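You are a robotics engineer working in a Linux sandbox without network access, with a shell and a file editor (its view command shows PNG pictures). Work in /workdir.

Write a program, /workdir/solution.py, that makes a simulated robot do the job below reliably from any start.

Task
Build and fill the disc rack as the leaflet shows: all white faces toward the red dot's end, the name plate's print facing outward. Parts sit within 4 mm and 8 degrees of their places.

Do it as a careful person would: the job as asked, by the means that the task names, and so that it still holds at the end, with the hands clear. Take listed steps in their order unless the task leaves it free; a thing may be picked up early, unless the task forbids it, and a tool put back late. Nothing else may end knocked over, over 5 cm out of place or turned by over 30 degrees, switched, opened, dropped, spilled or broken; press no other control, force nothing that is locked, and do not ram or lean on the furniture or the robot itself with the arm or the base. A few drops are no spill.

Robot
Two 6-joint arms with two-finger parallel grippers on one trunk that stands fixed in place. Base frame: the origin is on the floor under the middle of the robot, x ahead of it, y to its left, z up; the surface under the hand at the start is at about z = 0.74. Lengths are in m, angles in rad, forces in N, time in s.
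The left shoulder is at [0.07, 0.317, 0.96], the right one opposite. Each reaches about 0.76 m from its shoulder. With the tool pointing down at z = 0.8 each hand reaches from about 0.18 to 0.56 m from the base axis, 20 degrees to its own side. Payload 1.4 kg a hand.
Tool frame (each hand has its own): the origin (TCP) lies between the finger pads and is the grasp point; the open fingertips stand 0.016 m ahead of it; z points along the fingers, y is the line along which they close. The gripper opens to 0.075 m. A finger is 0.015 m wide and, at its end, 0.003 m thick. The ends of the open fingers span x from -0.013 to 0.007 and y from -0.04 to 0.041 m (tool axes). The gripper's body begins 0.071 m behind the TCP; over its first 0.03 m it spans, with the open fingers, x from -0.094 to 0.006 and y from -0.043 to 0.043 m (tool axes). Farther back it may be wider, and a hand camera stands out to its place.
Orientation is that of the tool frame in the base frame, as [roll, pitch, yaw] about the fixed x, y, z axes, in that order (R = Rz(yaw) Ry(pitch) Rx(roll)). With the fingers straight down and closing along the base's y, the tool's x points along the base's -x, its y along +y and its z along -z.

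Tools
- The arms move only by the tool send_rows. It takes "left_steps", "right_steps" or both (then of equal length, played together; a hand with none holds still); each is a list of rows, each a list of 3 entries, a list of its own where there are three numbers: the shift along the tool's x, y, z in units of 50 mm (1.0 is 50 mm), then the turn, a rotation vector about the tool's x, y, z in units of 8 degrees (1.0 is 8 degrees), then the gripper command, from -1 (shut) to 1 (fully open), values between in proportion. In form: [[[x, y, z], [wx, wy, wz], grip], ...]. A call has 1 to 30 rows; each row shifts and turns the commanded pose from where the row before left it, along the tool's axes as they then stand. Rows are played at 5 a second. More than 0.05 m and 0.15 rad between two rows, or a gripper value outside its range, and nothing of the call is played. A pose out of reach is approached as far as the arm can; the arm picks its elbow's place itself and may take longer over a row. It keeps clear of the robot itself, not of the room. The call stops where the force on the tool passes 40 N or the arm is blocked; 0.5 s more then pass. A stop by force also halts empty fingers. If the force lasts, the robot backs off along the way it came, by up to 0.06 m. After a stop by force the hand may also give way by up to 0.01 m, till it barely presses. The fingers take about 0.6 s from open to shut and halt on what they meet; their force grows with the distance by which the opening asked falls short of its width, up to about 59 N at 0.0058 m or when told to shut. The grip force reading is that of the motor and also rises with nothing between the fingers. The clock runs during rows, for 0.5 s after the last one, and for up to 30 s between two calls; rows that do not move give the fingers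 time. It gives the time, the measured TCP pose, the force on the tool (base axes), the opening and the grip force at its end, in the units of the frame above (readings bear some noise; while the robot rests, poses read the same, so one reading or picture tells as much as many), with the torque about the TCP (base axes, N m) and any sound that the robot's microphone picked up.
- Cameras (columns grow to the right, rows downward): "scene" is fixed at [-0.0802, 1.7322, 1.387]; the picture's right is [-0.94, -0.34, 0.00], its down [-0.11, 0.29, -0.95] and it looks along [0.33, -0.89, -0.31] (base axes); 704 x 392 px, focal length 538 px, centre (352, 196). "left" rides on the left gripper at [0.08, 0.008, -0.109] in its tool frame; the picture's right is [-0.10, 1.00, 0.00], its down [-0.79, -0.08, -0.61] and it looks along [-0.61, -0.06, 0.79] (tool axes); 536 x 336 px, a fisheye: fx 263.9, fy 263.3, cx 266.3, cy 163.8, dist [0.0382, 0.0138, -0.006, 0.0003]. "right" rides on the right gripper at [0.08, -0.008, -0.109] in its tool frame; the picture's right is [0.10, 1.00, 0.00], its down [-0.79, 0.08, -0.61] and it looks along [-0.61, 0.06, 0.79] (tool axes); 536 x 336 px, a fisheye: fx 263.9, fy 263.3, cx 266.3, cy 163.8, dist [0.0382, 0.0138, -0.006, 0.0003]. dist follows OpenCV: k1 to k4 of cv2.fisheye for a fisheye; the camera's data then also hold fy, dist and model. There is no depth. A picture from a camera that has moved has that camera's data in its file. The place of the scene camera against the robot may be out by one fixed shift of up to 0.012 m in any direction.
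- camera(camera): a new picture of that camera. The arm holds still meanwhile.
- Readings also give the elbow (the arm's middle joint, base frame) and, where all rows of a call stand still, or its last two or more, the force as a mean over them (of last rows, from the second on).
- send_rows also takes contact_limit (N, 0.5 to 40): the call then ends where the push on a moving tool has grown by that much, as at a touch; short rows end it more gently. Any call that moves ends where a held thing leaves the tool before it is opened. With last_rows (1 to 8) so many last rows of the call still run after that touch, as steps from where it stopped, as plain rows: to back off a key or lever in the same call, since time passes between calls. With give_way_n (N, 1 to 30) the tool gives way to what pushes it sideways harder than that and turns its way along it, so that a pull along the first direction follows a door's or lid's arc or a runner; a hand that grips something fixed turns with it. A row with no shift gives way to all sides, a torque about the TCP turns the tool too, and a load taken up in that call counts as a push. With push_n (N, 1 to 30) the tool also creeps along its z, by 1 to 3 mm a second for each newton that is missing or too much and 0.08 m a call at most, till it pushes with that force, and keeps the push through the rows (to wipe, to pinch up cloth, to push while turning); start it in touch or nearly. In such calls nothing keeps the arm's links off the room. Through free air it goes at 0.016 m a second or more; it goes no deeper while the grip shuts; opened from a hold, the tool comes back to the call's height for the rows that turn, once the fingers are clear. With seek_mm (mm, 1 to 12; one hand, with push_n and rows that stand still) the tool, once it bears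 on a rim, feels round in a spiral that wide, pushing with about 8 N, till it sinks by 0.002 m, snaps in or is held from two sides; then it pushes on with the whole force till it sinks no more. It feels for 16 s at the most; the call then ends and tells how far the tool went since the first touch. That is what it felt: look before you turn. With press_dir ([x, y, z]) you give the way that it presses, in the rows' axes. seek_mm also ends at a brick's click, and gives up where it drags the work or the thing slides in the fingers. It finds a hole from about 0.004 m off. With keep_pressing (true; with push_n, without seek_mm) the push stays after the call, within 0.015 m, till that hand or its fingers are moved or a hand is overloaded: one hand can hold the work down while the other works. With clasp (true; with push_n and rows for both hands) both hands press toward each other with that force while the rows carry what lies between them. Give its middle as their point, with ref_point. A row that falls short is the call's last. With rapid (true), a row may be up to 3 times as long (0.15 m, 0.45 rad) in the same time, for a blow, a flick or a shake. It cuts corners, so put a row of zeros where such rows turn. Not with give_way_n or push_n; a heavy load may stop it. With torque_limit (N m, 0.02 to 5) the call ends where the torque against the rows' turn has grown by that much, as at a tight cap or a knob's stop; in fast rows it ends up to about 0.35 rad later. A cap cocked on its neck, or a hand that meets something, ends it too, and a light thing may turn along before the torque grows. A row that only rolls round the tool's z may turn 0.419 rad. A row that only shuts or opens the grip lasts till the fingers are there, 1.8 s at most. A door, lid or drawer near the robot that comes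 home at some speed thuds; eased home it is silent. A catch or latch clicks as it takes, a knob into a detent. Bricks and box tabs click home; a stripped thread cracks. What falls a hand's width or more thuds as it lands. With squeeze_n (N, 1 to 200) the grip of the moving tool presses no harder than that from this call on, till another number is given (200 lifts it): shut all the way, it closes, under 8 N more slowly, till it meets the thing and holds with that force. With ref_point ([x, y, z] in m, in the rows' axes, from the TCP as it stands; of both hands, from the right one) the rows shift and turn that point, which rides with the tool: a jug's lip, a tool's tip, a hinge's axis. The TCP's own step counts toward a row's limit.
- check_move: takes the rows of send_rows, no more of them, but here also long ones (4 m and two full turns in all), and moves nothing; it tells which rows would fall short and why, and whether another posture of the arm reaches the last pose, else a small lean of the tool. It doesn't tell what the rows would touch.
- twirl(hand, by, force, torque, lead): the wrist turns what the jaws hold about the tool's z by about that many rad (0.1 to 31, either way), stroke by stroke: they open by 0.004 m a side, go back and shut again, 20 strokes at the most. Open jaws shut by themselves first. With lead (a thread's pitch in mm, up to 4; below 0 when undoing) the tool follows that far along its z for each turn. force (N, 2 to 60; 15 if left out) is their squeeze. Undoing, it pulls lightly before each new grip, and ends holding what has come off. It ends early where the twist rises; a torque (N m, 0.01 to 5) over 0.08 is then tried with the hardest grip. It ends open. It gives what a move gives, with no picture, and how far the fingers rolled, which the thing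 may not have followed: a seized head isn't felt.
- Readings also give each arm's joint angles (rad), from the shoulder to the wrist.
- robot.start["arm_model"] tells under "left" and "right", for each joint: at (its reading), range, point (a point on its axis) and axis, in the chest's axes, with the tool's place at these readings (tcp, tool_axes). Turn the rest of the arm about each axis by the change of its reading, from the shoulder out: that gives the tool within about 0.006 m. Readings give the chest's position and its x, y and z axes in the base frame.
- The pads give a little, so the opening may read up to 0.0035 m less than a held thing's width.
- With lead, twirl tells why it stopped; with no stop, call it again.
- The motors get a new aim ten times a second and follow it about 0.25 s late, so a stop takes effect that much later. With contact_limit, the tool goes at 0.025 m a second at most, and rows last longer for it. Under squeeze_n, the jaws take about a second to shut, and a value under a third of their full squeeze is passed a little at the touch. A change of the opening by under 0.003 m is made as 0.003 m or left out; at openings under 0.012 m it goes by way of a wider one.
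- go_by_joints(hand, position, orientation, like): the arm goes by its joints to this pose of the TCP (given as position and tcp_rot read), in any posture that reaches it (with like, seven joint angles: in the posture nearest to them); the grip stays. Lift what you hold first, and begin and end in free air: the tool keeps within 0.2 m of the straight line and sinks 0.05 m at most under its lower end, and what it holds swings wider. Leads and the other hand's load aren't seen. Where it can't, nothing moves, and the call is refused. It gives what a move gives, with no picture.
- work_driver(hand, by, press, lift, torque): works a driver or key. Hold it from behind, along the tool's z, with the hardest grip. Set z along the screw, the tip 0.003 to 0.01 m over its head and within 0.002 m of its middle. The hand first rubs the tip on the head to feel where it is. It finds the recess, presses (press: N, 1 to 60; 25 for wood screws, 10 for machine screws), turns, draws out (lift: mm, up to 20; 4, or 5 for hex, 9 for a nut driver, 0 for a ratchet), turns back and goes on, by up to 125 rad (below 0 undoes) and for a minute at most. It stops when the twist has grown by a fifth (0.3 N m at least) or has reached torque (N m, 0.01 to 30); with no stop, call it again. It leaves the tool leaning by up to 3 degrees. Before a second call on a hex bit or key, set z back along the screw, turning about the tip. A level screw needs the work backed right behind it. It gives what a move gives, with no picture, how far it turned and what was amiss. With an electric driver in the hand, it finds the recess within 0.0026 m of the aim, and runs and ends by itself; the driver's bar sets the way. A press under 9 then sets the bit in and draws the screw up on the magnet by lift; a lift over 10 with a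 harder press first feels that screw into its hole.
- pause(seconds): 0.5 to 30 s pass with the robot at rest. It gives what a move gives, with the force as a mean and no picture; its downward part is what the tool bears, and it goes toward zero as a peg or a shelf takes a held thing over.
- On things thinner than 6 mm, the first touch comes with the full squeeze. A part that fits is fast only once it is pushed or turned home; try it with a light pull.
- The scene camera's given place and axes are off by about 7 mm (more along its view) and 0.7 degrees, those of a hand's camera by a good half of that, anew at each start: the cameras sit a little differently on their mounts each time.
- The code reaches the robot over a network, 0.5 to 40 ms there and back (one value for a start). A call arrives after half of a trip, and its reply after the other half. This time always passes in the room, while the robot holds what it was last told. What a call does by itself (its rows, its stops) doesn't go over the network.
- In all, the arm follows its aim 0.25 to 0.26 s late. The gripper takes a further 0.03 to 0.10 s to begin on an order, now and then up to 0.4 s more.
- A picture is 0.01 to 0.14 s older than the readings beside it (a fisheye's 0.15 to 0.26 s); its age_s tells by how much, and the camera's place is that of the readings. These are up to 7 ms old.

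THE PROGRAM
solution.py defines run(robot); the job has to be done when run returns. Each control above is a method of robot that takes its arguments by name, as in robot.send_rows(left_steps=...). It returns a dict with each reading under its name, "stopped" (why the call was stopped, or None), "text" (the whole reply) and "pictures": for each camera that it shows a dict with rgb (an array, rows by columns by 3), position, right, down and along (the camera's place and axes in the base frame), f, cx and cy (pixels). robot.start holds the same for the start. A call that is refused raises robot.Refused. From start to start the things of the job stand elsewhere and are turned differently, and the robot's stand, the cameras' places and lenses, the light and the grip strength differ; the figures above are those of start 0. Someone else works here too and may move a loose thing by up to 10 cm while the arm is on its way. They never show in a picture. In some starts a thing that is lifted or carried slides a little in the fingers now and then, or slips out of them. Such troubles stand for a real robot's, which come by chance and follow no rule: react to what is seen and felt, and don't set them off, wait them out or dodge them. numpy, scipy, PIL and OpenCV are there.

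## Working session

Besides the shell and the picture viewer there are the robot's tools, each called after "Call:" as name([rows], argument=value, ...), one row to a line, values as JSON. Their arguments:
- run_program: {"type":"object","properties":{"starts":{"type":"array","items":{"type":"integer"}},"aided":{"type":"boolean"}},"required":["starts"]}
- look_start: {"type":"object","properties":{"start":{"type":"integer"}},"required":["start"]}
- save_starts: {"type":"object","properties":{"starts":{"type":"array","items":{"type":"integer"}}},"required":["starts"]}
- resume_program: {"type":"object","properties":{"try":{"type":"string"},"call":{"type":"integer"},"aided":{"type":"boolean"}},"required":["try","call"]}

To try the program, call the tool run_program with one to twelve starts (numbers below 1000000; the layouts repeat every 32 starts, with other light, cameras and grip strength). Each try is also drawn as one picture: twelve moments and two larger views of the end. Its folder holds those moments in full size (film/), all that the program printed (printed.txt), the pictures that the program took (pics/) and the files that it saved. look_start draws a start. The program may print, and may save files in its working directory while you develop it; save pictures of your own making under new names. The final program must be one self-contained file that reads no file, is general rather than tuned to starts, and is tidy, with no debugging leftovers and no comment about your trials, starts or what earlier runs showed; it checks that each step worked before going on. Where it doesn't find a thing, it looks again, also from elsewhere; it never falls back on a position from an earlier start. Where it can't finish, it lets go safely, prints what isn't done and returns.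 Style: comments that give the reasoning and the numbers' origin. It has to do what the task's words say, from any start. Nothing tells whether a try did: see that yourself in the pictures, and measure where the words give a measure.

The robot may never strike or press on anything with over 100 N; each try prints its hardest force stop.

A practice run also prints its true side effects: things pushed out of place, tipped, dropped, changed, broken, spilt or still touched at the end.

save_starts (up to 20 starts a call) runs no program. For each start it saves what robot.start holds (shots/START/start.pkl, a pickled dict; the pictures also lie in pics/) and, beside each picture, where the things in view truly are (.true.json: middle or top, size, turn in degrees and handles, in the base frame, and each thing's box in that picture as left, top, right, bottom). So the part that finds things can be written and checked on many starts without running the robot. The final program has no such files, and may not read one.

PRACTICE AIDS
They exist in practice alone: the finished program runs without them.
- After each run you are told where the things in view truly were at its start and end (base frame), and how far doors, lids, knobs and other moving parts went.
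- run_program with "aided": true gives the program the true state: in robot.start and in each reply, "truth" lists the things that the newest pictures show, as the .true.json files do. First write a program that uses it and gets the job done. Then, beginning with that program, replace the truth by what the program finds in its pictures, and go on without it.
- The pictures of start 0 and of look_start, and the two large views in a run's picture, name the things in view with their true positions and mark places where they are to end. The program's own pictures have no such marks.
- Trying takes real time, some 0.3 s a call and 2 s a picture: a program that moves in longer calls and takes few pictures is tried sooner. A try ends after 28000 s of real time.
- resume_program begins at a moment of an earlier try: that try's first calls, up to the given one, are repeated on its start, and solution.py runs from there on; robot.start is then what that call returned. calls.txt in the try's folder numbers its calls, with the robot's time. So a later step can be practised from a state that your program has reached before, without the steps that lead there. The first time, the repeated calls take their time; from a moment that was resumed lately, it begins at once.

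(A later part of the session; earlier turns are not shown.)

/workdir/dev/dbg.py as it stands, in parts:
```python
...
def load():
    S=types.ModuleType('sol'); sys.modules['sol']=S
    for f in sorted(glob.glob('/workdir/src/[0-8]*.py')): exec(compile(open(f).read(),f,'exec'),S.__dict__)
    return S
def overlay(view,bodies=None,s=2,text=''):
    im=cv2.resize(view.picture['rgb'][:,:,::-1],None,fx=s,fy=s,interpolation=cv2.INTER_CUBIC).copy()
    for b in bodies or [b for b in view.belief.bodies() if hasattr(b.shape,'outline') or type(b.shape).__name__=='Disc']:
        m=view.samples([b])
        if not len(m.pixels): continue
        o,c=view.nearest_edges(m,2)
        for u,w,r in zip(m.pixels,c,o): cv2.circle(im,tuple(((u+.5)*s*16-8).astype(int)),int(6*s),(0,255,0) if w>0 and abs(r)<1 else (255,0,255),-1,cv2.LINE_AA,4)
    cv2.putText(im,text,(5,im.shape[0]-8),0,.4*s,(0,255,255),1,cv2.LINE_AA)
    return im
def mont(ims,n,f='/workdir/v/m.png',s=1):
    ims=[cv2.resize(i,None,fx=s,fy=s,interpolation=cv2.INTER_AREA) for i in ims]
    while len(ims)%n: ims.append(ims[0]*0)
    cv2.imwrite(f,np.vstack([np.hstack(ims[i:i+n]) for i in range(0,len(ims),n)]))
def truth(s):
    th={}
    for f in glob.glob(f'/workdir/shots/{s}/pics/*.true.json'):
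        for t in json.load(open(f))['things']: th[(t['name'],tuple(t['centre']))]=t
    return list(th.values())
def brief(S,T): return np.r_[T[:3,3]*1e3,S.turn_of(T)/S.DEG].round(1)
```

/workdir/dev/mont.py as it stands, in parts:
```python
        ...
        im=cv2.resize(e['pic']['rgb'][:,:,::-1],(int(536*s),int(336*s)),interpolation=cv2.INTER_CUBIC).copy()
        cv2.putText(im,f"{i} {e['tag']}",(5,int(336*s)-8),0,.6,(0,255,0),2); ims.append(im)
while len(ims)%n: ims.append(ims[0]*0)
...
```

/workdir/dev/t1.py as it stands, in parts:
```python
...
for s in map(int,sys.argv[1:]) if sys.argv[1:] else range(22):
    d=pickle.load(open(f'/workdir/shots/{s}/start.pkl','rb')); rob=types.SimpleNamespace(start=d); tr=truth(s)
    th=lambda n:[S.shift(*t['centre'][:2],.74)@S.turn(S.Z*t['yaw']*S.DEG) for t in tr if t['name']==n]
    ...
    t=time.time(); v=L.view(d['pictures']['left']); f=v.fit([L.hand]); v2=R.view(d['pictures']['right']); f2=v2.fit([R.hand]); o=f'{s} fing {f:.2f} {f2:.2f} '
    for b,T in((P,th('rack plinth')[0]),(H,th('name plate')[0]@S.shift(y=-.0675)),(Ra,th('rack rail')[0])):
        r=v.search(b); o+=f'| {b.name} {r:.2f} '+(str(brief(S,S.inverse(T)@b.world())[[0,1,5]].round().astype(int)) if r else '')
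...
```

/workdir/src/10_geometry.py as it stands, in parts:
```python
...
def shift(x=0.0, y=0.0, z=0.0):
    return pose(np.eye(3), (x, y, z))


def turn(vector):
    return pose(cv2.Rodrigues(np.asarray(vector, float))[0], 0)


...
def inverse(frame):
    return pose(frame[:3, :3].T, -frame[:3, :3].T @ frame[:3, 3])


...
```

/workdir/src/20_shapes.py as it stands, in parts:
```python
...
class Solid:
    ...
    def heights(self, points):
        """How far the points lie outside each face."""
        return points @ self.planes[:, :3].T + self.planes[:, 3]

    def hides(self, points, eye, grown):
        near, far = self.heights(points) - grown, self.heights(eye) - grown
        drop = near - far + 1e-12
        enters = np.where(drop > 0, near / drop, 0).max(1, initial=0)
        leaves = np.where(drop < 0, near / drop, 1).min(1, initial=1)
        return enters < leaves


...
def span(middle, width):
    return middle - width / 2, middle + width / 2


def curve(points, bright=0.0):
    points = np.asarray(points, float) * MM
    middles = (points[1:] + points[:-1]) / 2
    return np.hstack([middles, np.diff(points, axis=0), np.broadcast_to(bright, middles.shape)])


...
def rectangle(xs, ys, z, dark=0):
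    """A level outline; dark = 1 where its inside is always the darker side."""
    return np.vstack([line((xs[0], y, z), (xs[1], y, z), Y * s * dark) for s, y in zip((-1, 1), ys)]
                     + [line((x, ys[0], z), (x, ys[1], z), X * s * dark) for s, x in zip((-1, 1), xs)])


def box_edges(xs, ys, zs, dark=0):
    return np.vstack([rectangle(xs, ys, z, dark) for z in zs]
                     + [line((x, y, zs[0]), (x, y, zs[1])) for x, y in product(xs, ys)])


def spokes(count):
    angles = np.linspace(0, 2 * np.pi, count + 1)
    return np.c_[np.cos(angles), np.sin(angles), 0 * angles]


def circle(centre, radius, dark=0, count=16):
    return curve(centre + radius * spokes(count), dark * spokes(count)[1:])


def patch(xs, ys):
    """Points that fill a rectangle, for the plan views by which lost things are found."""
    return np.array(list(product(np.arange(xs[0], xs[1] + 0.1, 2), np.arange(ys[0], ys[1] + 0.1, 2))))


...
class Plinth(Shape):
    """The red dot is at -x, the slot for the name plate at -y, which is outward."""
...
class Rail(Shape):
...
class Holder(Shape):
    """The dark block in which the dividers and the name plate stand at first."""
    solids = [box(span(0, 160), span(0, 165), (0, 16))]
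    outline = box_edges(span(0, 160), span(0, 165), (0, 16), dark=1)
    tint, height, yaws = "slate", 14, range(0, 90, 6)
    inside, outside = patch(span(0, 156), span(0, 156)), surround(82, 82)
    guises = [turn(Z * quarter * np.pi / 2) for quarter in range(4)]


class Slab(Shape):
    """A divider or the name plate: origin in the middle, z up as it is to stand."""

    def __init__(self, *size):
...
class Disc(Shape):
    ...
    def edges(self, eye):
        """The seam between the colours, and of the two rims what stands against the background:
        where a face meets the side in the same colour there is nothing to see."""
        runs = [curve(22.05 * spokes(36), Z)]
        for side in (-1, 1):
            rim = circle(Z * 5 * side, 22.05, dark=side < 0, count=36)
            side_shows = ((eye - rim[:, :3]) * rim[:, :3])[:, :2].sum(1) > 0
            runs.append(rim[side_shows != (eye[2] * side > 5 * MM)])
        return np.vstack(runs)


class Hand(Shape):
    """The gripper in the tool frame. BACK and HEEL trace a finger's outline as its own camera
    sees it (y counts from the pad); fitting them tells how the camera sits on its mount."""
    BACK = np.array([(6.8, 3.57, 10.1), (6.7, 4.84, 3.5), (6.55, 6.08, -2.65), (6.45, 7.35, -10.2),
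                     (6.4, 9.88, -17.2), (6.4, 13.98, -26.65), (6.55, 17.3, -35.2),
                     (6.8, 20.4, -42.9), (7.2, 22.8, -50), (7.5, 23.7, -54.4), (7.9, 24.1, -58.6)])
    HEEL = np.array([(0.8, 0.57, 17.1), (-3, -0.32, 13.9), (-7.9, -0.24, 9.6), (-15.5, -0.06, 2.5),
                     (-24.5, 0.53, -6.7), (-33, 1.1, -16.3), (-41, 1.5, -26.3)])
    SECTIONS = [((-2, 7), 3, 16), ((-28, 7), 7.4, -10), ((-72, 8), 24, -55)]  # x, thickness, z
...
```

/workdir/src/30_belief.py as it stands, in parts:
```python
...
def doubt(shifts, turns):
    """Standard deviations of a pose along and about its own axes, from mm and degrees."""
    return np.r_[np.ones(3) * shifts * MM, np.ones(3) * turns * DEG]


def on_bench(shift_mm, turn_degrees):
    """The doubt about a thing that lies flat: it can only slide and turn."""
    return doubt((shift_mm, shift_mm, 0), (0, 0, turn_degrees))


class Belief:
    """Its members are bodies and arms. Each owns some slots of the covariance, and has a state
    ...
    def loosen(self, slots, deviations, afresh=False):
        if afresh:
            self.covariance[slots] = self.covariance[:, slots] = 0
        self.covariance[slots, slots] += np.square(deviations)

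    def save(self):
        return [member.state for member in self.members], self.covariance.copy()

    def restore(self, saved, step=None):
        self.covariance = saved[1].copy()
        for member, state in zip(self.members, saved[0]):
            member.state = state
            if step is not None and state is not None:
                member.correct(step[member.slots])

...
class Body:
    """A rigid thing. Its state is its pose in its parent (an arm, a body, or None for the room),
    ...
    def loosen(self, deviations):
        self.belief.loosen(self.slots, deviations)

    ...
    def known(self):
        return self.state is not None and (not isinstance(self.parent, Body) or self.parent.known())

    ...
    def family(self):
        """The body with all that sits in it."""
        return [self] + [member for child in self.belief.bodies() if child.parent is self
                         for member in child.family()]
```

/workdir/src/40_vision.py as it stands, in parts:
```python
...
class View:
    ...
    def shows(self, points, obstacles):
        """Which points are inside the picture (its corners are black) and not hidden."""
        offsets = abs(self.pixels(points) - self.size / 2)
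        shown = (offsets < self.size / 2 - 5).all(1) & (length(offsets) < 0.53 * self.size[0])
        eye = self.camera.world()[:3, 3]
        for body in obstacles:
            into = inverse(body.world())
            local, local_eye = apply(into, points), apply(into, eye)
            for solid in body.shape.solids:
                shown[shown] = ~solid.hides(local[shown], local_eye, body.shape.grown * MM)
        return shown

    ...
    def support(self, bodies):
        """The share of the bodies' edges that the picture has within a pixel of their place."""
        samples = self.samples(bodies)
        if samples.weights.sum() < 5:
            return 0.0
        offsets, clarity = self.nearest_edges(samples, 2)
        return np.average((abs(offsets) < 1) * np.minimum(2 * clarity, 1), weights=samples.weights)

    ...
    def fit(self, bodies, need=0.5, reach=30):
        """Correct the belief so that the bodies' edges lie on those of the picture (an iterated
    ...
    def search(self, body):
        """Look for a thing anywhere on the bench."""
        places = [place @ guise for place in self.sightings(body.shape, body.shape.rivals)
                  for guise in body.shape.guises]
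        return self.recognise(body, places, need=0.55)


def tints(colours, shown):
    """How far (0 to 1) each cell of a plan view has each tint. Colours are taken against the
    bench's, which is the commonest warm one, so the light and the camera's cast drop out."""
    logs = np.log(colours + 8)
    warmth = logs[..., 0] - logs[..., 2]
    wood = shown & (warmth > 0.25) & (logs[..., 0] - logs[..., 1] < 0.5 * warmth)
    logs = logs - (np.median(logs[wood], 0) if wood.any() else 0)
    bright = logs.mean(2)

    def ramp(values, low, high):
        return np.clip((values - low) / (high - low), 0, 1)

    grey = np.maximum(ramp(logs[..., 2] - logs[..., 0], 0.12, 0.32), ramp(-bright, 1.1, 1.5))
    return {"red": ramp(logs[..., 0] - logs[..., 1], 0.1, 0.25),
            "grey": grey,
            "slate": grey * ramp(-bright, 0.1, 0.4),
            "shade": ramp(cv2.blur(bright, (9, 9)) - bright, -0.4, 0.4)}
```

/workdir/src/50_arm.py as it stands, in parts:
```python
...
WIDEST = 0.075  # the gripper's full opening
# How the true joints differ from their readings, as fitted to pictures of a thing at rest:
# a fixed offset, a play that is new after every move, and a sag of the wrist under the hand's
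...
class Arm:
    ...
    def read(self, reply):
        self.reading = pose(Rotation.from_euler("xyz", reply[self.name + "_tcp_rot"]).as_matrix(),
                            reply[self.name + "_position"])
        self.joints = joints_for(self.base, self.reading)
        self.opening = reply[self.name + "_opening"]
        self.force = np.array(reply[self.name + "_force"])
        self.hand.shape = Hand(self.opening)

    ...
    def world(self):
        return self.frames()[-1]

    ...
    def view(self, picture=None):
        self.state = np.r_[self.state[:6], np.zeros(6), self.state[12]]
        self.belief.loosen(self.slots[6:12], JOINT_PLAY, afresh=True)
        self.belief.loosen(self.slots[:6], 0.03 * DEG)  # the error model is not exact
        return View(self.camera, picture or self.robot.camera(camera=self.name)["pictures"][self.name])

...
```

View /workdir/v/m.png

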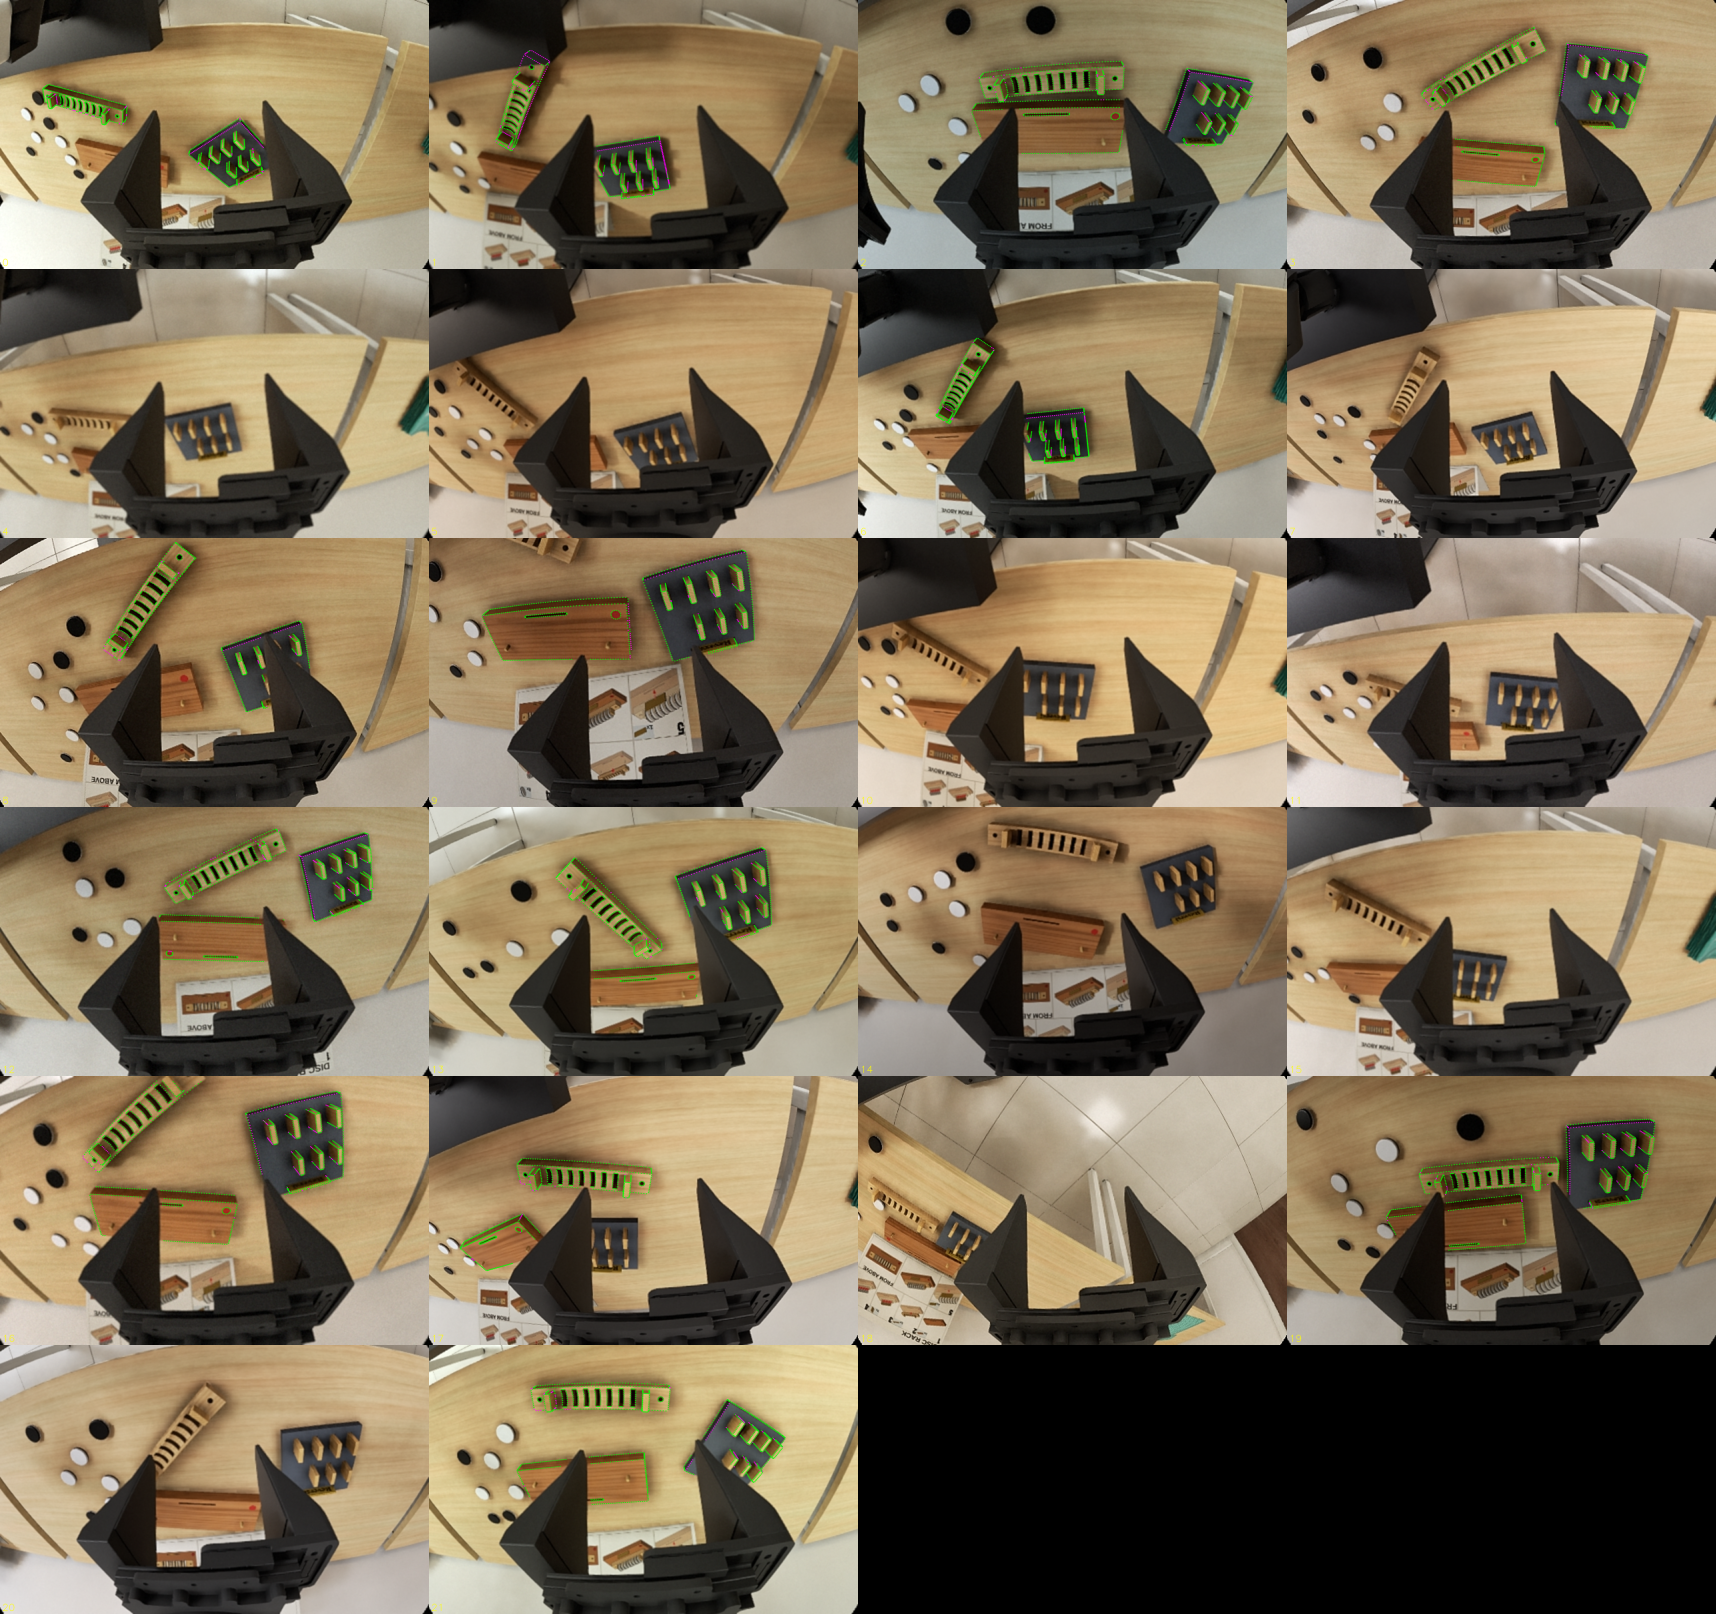

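```bash
cd /workdir/dev && python3 - <<'E'
p='/workdir/src/40_vision.py'; s=open(p).read()
s=s.replace('''    warmth = logs[..., 0] - logs[..., 2]
    wood = shown & (warmth > 0.25) & (logs[..., 0] - logs[..., 1] < 0.5 * warmth)
''','''    wood = shown & (logs[..., 0] - logs[..., 2] > 0.25)
''')
open(p,'w').write(s)
E
cat > t2.py <<'E'
from dbg import *
S=load(); rng=np.random.default_rng(0)
for s in range(22):
    d=pickle.load(open(f'/workdir/shots/{s}/start.pkl','rb')); rob=types.SimpleNamespace(start=d); tr=truth(s)
    th=lambda n:[S.shift(*t['centre'][:2],.74)@S.turn(S.Z*t['yaw']*S.DEG) for t in tr if t['name']==n]
    B=S.Belief(); L=S.Arm(rob,B,'left'); R=S.Arm(rob,B,'right')
    P=S.Body(B,'plinth',S.Plinth());Ra=S.Body(B,'rail',S.Rail());H=S.Body(B,'holder',S.Holder())
    for h in S.DIVIDER_HOMES: S.Body(B,'div',S.Slab(8,30,42)).put(H,S.shift(*np.array(h)*1e-3),S.doubt(.3,.5))
    S.Body(B,'plate',S.Slab(80,4,30)).put(H,S.shift(*np.array(S.PLATE_HOME)*1e-3),S.doubt(.3,.5))
    v=L.view(d['pictures']['left']); f=v.fit([L.hand]); o=f'{s} '
    for b,T in((P,th('rack plinth')[0]),(H,th('name plate')[0]@S.shift(y=-.0675)),(Ra,th('rack rail')[0])):
        r=v.search(b); o+=f'| {b.name[0]} {r:.2f} '+(str(brief(S,S.inverse(T)@b.world())[[0,1,5]].round().astype(int)) if r else '')
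        if not r: continue
        sv=B.save(); W=b.world(); w=[]
        for k in range(7):
            a=rng.uniform(0,6.3);m=rng.uniform(.02,.08)
            b.put(None,W@(b.shape.guises[-1] if k==0 else S.shift(m*np.cos(a),m*np.sin(a)*(k>3))),S.on_bench(5,2)); r=v.fit(b.family(),0)
            w.append(r if abs(brief(S,S.inverse(W)@b.world())).max()>4 else 0); B.restore(sv)
        o+=' flip %.2f off %.2f '%(w[0],max(w[1:]))
    print(o)
E
python3 t2.py
```

```text
0 | p 0.00 | h 0.79 [ -7 -12  -2] flip 0.48 off 0.79 | r 0.92 [-14  30  -2] flip 0.00 off 0.92 
1 | p 0.00 | h 0.69 [24 -6 -4] flip 0.43 off 0.70 | r 0.73 [ -8 -18 175] flip 0.00 off 0.72 
2 | p 1.00 [ 6  4 -2] flip 0.93 off 1.00 | h 0.79 [ 3 12 -2] flip 0.44 off 0.79 | r 0.97 [  1   2 178] flip 0.00 off 0.97 
3 | p 1.00 [  0 -11   1] flip 0.88 off 1.00 | h 0.79 [  1 -15   0] flip 0.42 off 0.80 | r 0.94 [ -5 -14 180] flip 0.00 off 0.94 
4 | p 0.00 | h 0.00 | r 0.00 
5 | p 0.00 | h 0.00 | r 0.00 
6 | p 0.00 | h 0.83 [-14   8   4] flip 0.58 off 0.83 | r 0.94 [  12   17 -176] flip 0.00 off 0.94 
7 | p 0.00 | h 0.00 | r 0.00 
8 | p 0.00 | h 0.83 [-16 -22   1] flip 0.40 off 0.82 | r 0.94 [ -21  -11 -179] flip 0.00 off 0.94 
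9 | p 0.92 [14 -2 -4] flip 0.87 off 0.93 | h 0.86 [17 13 -4] flip 0.38 off 0.86 | r 0.00 
10 | p 0.00 | h 0.00 | r 0.00 
11 | p 0.00 | h 0.00 | r 0.00 
12 | p 0.99 [7 0 1] flip 0.90 off 0.99 | h 0.77 [-7 -2  1] flip 0.40 off 0.78 | r 0.94 [5 1 1] flip 0.00 off 0.94 
13 | p 1.00 [-11  -4   2] flip 0.88 off 1.00 | h 0.84 [-5 -2  1] flip 0.36 off 0.84 | r 0.94 [4 1 2] flip 0.00 off 0.94 
14 | p 0.00 | h 0.00 | r 0.00 
15 | p 0.00 | h 0.00 | r 0.00 
16 | p 1.00 [-8  1  2] flip 0.91 off 1.00 | h 0.79 [-7 -6  2] flip 0.38 off 0.79 | r 0.95 [ 4 -1  2] flip 0.00 off 0.95 
17 | p 0.98 [-7 27  2] flip 0.81 off 0.99 | h 0.00 | r 0.96 [ 9 -9  3] flip 0.00 off 0.96 
18 | p 0.00 | h 0.00 | r 0.00 
19 | p 0.98 [ 4 -3  2] flip 0.94 off 1.00 | h 0.78 [ -3 -12   2] flip 0.31 off 0.78 | r 0.97 [  -2   -4 -178] flip 0.00 off 0.97 
20 | p 0.00 | h 0.00 | r 0.00 
21 | p 1.00 [2 4 0] flip 0.95 off 1.00 | h 0.84 [ 2 -7  0] flip 0.51 off 0.56 | r 0.95 [   0   -4 -179] flip 0.00 off 0.95 
```

```bash
cd /workdir/dev && python3 - <<'E'
p='/workdir/src/40_vision.py'; s=open(p).read()
s=s.replace('''                shown[shown] = ~solid.hides(local[shown], local_eye, body.shape.grown * MM)
''','''                if solid.heights(local_eye).max() > 0.015:  # else it is the camera's own housing
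                    shown[shown] = ~solid.hides(local[shown], local_eye, body.shape.grown * MM)
''')
s=s.replace("(abs(offsets) < 1) * np.minimum(2 * clarity, 1)","(abs(offsets) < 1) * clarity")
open(p,'w').write(s)
s=open('t2.py').read()
s=s.replace("W=b.world(); w=[]","W=b.world(); w=[]; C=L.camera.world()").replace("S.inverse(W)@b.world())).max()>4","S.inverse(W)@C@S.inverse(L.camera.world())@b.world())).max()>6")
open('t2.py','w').write(s)
E
python3 t2.py
```

```text
0 | p 0.00 | h 0.78 [ -7 -12  -2] flip 0.43 off 0.60 | r 0.90 [-14  30  -2] flip 0.00 off 0.66 
1 | p 0.00 | h 0.68 [24 -6 -4] flip 0.40 off 0.56 | r 0.69 [ -8 -18 175] flip 0.00 off 0.55 
2 | p 1.00 [ 6  4 -2] flip 0.89 off 0.75 | h 0.77 [ 3 12 -2] flip 0.36 off 0.51 | r 0.92 [  1   2 178] flip 0.00 off 0.62 
3 | p 1.00 [ -2 -10   1] flip 0.84 off 0.75 | h 0.77 [  0 -17   0] flip 0.36 off 0.45 | r 0.87 [  -5  -13 -180] flip 0.00 off 0.67 
4 | p 0.00 | h 0.85 [ 8  1 -2] flip 0.37 off 0.62 | r 0.78 [  7  -6 178] flip 0.00 off 0.61 
5 | p 0.00 | h 0.00 | r 0.77 [ -17    6 -178] flip 0.00 off 0.67 
6 | p 0.00 | h 0.82 [-14   8   4] flip 0.51 off 0.58 | r 0.91 [  12   17 -176] flip 0.00 off 0.68 
7 | p 0.00 | h 0.78 [-15   5   3] flip 0.44 off 0.39 | r 0.90 [ -7 -12   3] flip 0.00 off 0.67 
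8 | p 0.00 | h 0.82 [-16 -22   1] flip 0.36 off 0.53 | r 0.92 [ -21  -11 -179] flip 0.00 off 0.64 
9 | p 0.92 [14 -2 -4] flip 0.83 off 0.69 | h 0.85 [17 13 -4] flip 0.28 off 0.50 | r 0.00 
10 | p 0.93 [ 1 -8 -2] flip 0.81 off 0.94 | h 0.83 [ 6  0 -2] flip 0.43 off 0.41 | r 0.84 [  9  -2 179] flip 0.00 off 0.26 
11 | p 0.00 | h 0.00 | r 0.00 
12 | p 0.99 [7 0 1] flip 0.85 off 0.96 | h 0.76 [-7 -2  1] flip 0.35 off 0.49 | r 0.88 [5 1 1] flip 0.00 off 0.65 
13 | p 1.00 [-11  -4   2] flip 0.87 off 0.99 | h 0.83 [-5 -2  1] flip 0.32 off 0.49 | r 0.84 [4 1 2] flip 0.00 off 0.56 
14 | p 0.99 [2 8 0] flip 0.85 off 0.51 | h 0.80 [7 3 0] flip 0.35 off 0.49 | r 0.94 [   4    7 -179] flip 0.00 off 0.66 
15 | p 0.00 | h 0.00 | r 0.84 [  7   4 179] flip 0.00 off 0.65 
16 | p 0.99 [-8  1  2] flip 0.89 off 0.30 | h 0.77 [-7 -6  2] flip 0.31 off 0.47 | r 0.92 [ 3 -1  2] flip 0.00 off 0.79 
17 | p 0.97 [-7 27  2] flip 0.80 off 0.65 | h 0.00 | r 0.90 [ 9 -9  3] flip 0.00 off 0.69 
18 | p 0.00 | h 0.00 | r 0.81 [ 16   0 178] flip 0.00 off 0.62 
19 | p 0.98 [ 4 -3  2] flip 0.88 off 0.56 | h 0.75 [ -3 -12   2] flip 0.26 off 0.50 | r 0.90 [  -2   -4 -178] flip 0.00 off 0.69 
20 | p 0.97 [ 5  9 -1] flip 0.80 off 0.89 | h 0.76 [ 6 11 -1] flip 0.33 off 0.48 | r 0.87 [  8   0 178] flip 0.00 off 0.70 
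21 | p 0.98 [2 4 0] flip 0.91 off 0.67 | h 0.82 [ 2 -7  0] flip 0.44 off 0.50 | r 0.90 [   0   -4 -179] flip 0.00 off 0.70 
```

```bash
cd /workdir/dev && python3 - <<'E'
p='/workdir/src/20_shapes.py'; s=open(p).read()
s=s.replace('''def patch(xs, ys):''','''def silhouette(rim, facing, eye):
    """Of a rim that is dark inside, the part that stands against the background; facing is 1 for
    a top rim and -1 for a bottom one. Where two faces of one dull colour meet, nothing shows."""
    toward = eye - rim[:, :3]
    return rim[((toward * rim[:, 6:]).sum(1) > 0) != (toward[:, 2] * facing > 0)]


def patch(xs, ys):''')
s=s.replace('''def box_edges(xs, ys, zs, dark=0):
    return np.vstack([rectangle(xs, ys, z, dark) for z in zs]''','''def box_edges(xs, ys, zs):
    return np.vstack([rectangle(xs, ys, z) for z in zs]''')
s=s.replace('''    outline = box_edges(span(0, 160), span(0, 165), (0, 16), dark=1)
''','')
s=s.replace('''for quarter in range(4)]
''','''for quarter in range(4)]

    def edges(self, eye):
        return np.vstack([silhouette(rectangle(span(0, 160), span(0, 165), z, dark=1), facing, eye)
                          for z, facing in ((0, -1), (16, 1))])
''')
i=s.index('        """The seam between'); j=s.index('class Hand')
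s=s[:i]+'''        black, white = (silhouette(circle(Z * 5 * facing, 22.05, dark=1, count=36), facing, eye)
                        for facing in (-1, 1))
        white[:, 6:] = 0
        return np.vstack([black, white, curve(22.05 * spokes(36), Z)])


'''+s[j:]
s=s.replace("return curve(centre + radius * spokes(count), dark * spokes(count)[1:])","return curve(centre + radius * spokes(count), dark * (spokes(count)[1:] + spokes(count)[:-1]))")
open(p,'w').write(s)
s=open('dbg.py').read()
s=s.replace("hasattr(b.shape,'outline') or type(b.shape).__name__=='Disc'","type(b.shape).__name__ not in('Shape','Hand','Shelf')")
open('dbg.py','w').write(s)
E
cat > t3.py <<'E'
from dbg import *
S=load(); s=1
Lg=pickle.load(open('/workdir/runs/005_start1/log.pkl','rb'))
d=pickle.load(open(f'/workdir/shots/{s}/start.pkl','rb')); rob=types.SimpleNamespace(start=d); tr=truth(s)
th=lambda n:[S.shift(*t['centre'][:2],.74)@S.turn(S.Z*t['yaw']*S.DEG) for t in tr if t['name']==n]
B=S.Belief(); L=S.Arm(rob,B,'left'); R=S.Arm(rob,B,'right')
P=S.Body(B,'plinth',S.Plinth());Ra=S.Body(B,'rail',S.Rail());H=S.Body(B,'holder',S.Holder())
for h in S.DIVIDER_HOMES: S.Body(B,'div',S.Slab(8,30,42)).put(H,S.shift(*np.array(h)*1e-3),S.doubt(.3,.5))
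S.Body(B,'plate',S.Slab(80,4,30)).put(H,S.shift(*np.array(S.PLATE_HOME)*1e-3),S.doubt(.3,.5))
v=L.view(d['pictures']['left']); v.fit([L.hand]); ims=[]
for i,e in enumerate(Lg[:21]):
    L.read(e['read']);R.read(e['read']); v=L.view(e['pic']); o=f"{i} {e['tag']}"; t=time.time()
    for b,T in((P,th('rack plinth')[0]),(H,th('name plate')[0]@S.shift(y=-.0675)),(Ra,th('rack rail')[0])):
        if b.known(): b.loosen(S.on_bench(2,.5))
        r=b.known() and v.fit(b.family(),.7); f=''
        if not r: r=v.search(b); f='S'
        o+=f'| {b.name[0]}{f} {r:.2f} '+(str(brief(S,S.inverse(T)@b.world())[[0,1,5]]) if r else '')
    print(o,(L.state[6:12]/S.DEG).round(2),'%.1f'%(time.time()-t))
    if i in(12,14,18,20): ims.append(overlay(v,s=2))
mont(ims,2,s=.9)
E
python3 t3.py
```

```text
0 hi| pS 0.99 [13.8  7.1 -4.8]| hS 0.79 [16.4 23.4 -4.5]| rS 0.00  [-0.    0.   -0.   -0.01 -0.01  0.  ] 2.4
1 p12| p 0.89 [ 4.5  2.9 -1.5]| h 0.83 [ 6.7  5.3 -0.6]| rS 0.00  [-0.09  0.08 -0.05 -0.18  0.15 -0.09] 1.0
2 p6| p 0.88 [ 2.9  0.1 -0.5]| h 1.00 [ 4.6 -0.1  0. ]| rS 0.00  [-0.09 -0.34 -0.11  0.36 -0.02  0.09] 1.0
3 pslot| p 0.95 [ 1.5 -5.3 -0.3]| h 1.00 [ 2.1 -4.3 -0.2]| rS 0.00  [-0.13  0.32  0.07  0.16  0.02  0.25] 1.0
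4 p7| p 0.90 [ 0.1  6.6 -0.7]| h 0.98 [ 3.7  5.3 -0.3]| rS 0.00  [ 0.06  0.47  0.19 -0.7   0.07 -0.19] 1.0
5 ppeg| pS 0.00 | h 0.97 [-3.8  2.5  1.7]| rS 0.00  [-0.32 -0.04 -0.    0.03  0.19 -0.01] 1.1
6 ptilt| p 0.96 [-7.5  1.9 -0.1]| h 0.89 [ 8.3 -8.2  0. ]| rS 0.00  [ 0.13  0.35  0.09 -0.16 -0.05  0.26] 1.0
7 pside| p 0.97 [-12.7   6.5   1.2]| h 0.88 [ 5.9 -6.3  0.3]| rS 0.88 [   7.8   -6.6 -178.9] [-0.22 -0.03  0.   -0.3  -0.07  0.32] 0.9
8 pside2| p 0.99 [-16.9   7.4  -0.3]| h 0.80 [ 4.9 -3.4  0.6]| r 0.93 [  2.4  -2.9 179.8] [-0.19 -0.34 -0.1   0.61  0.29 -0.62] 0.2
9 pside3| p 0.99 [-14.1   7.8  -0.5]| hS 0.00 | r 0.86 [  3.1  -1.2 179.5] [ 0.03 -0.04  0.   -0.04 -0.1   0.03] 0.3
10 p12b| p 0.90 [-13.    7.8  -1.9]| h 0.88 [ 5.9  6.1 -1. ]| rS 0.00  [ 0.21  0.21  0.13 -0.03  0.18 -0.55] 0.6
11 r12| p 0.96 [-18.1   3.4   0.3]| h 0.83 [-1.2 -1.3  0.3]| r 0.84 [  -0.4   -1.8 -180. ] [-0.44  0.14 -0.06  0.02 -0.02  0.76] 0.2
12 r4| p 0.90 [-17.6   8.8  -0.5]| h 0.91 [4.5 3.5 0.4]| r 0.83 [  3.3   2.3 179.3] [ 0.13 -1.09 -0.23  1.4   0.38  0.  ] 0.2
13 r8| p 0.83 [-15.6  10.7  -0.6]| h 0.87 [ 1.7  4.6 -0.4]| r 0.83 [  2.3   0.  179.5] [ 0.08  0.76  0.39 -1.31 -0.01 -0.16] 0.2
14 rtilt| p 0.92 [-14.8   4.2  -2.5]| h 0.82 [ 7.4 -2.1 -0.1]| rS 0.63 [  4.5  -8.  178.6] [ 0.2  -0.   -0.1   0.46  1.41 -0.07] 1.1
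15 ralong| p 0.90 [-7.1 12.9 -1.8]| h 0.73 [ 9.7  8.8 -1.2]| r 0.82 [  5.7  -0.2 178.6] [ 0.11 -0.14  0.09 -0.17 -0.55 -0.74] 0.2
16 ralong2| p 0.95 [-13.8  -1.   -0.5]| h 0.94 [ 1.5 -2.3 -0.7]| r 0.88 [ -5.   -2.  178.7] [-0.3   0.34 -0.09  0.1  -0.59  0.44] 0.2
17 h12| p 0.93 [-18.6   8.8  -0.2]| h 0.79 [-0.2  3.4 -0.1]| rS 0.00  [-0.22 -0.13  0.01 -0.11  0.4   0.73] 1.1
18 h8| p 0.94 [-15.2   8.9  -0.9]| h 0.73 [ 2.7  3.7 -0.3]| rS 0.00  [ 0.18 -0.47 -0.13  0.47  0.13 -0.08] 1.0
19 htilt| p 0.87 [-15.3  -2.2  -0.5]| hS 0.00 | rS 0.00  [-0.07  0.45  0.19  0.16 -0.16 -0.35] 1.2
20 hside| pS 0.00 | h 0.74 [ 2.   0.  -0.2]| rS 0.00  [-0.03 -0.03 -0.02  0.04  0.12  0.01] 0.9
```

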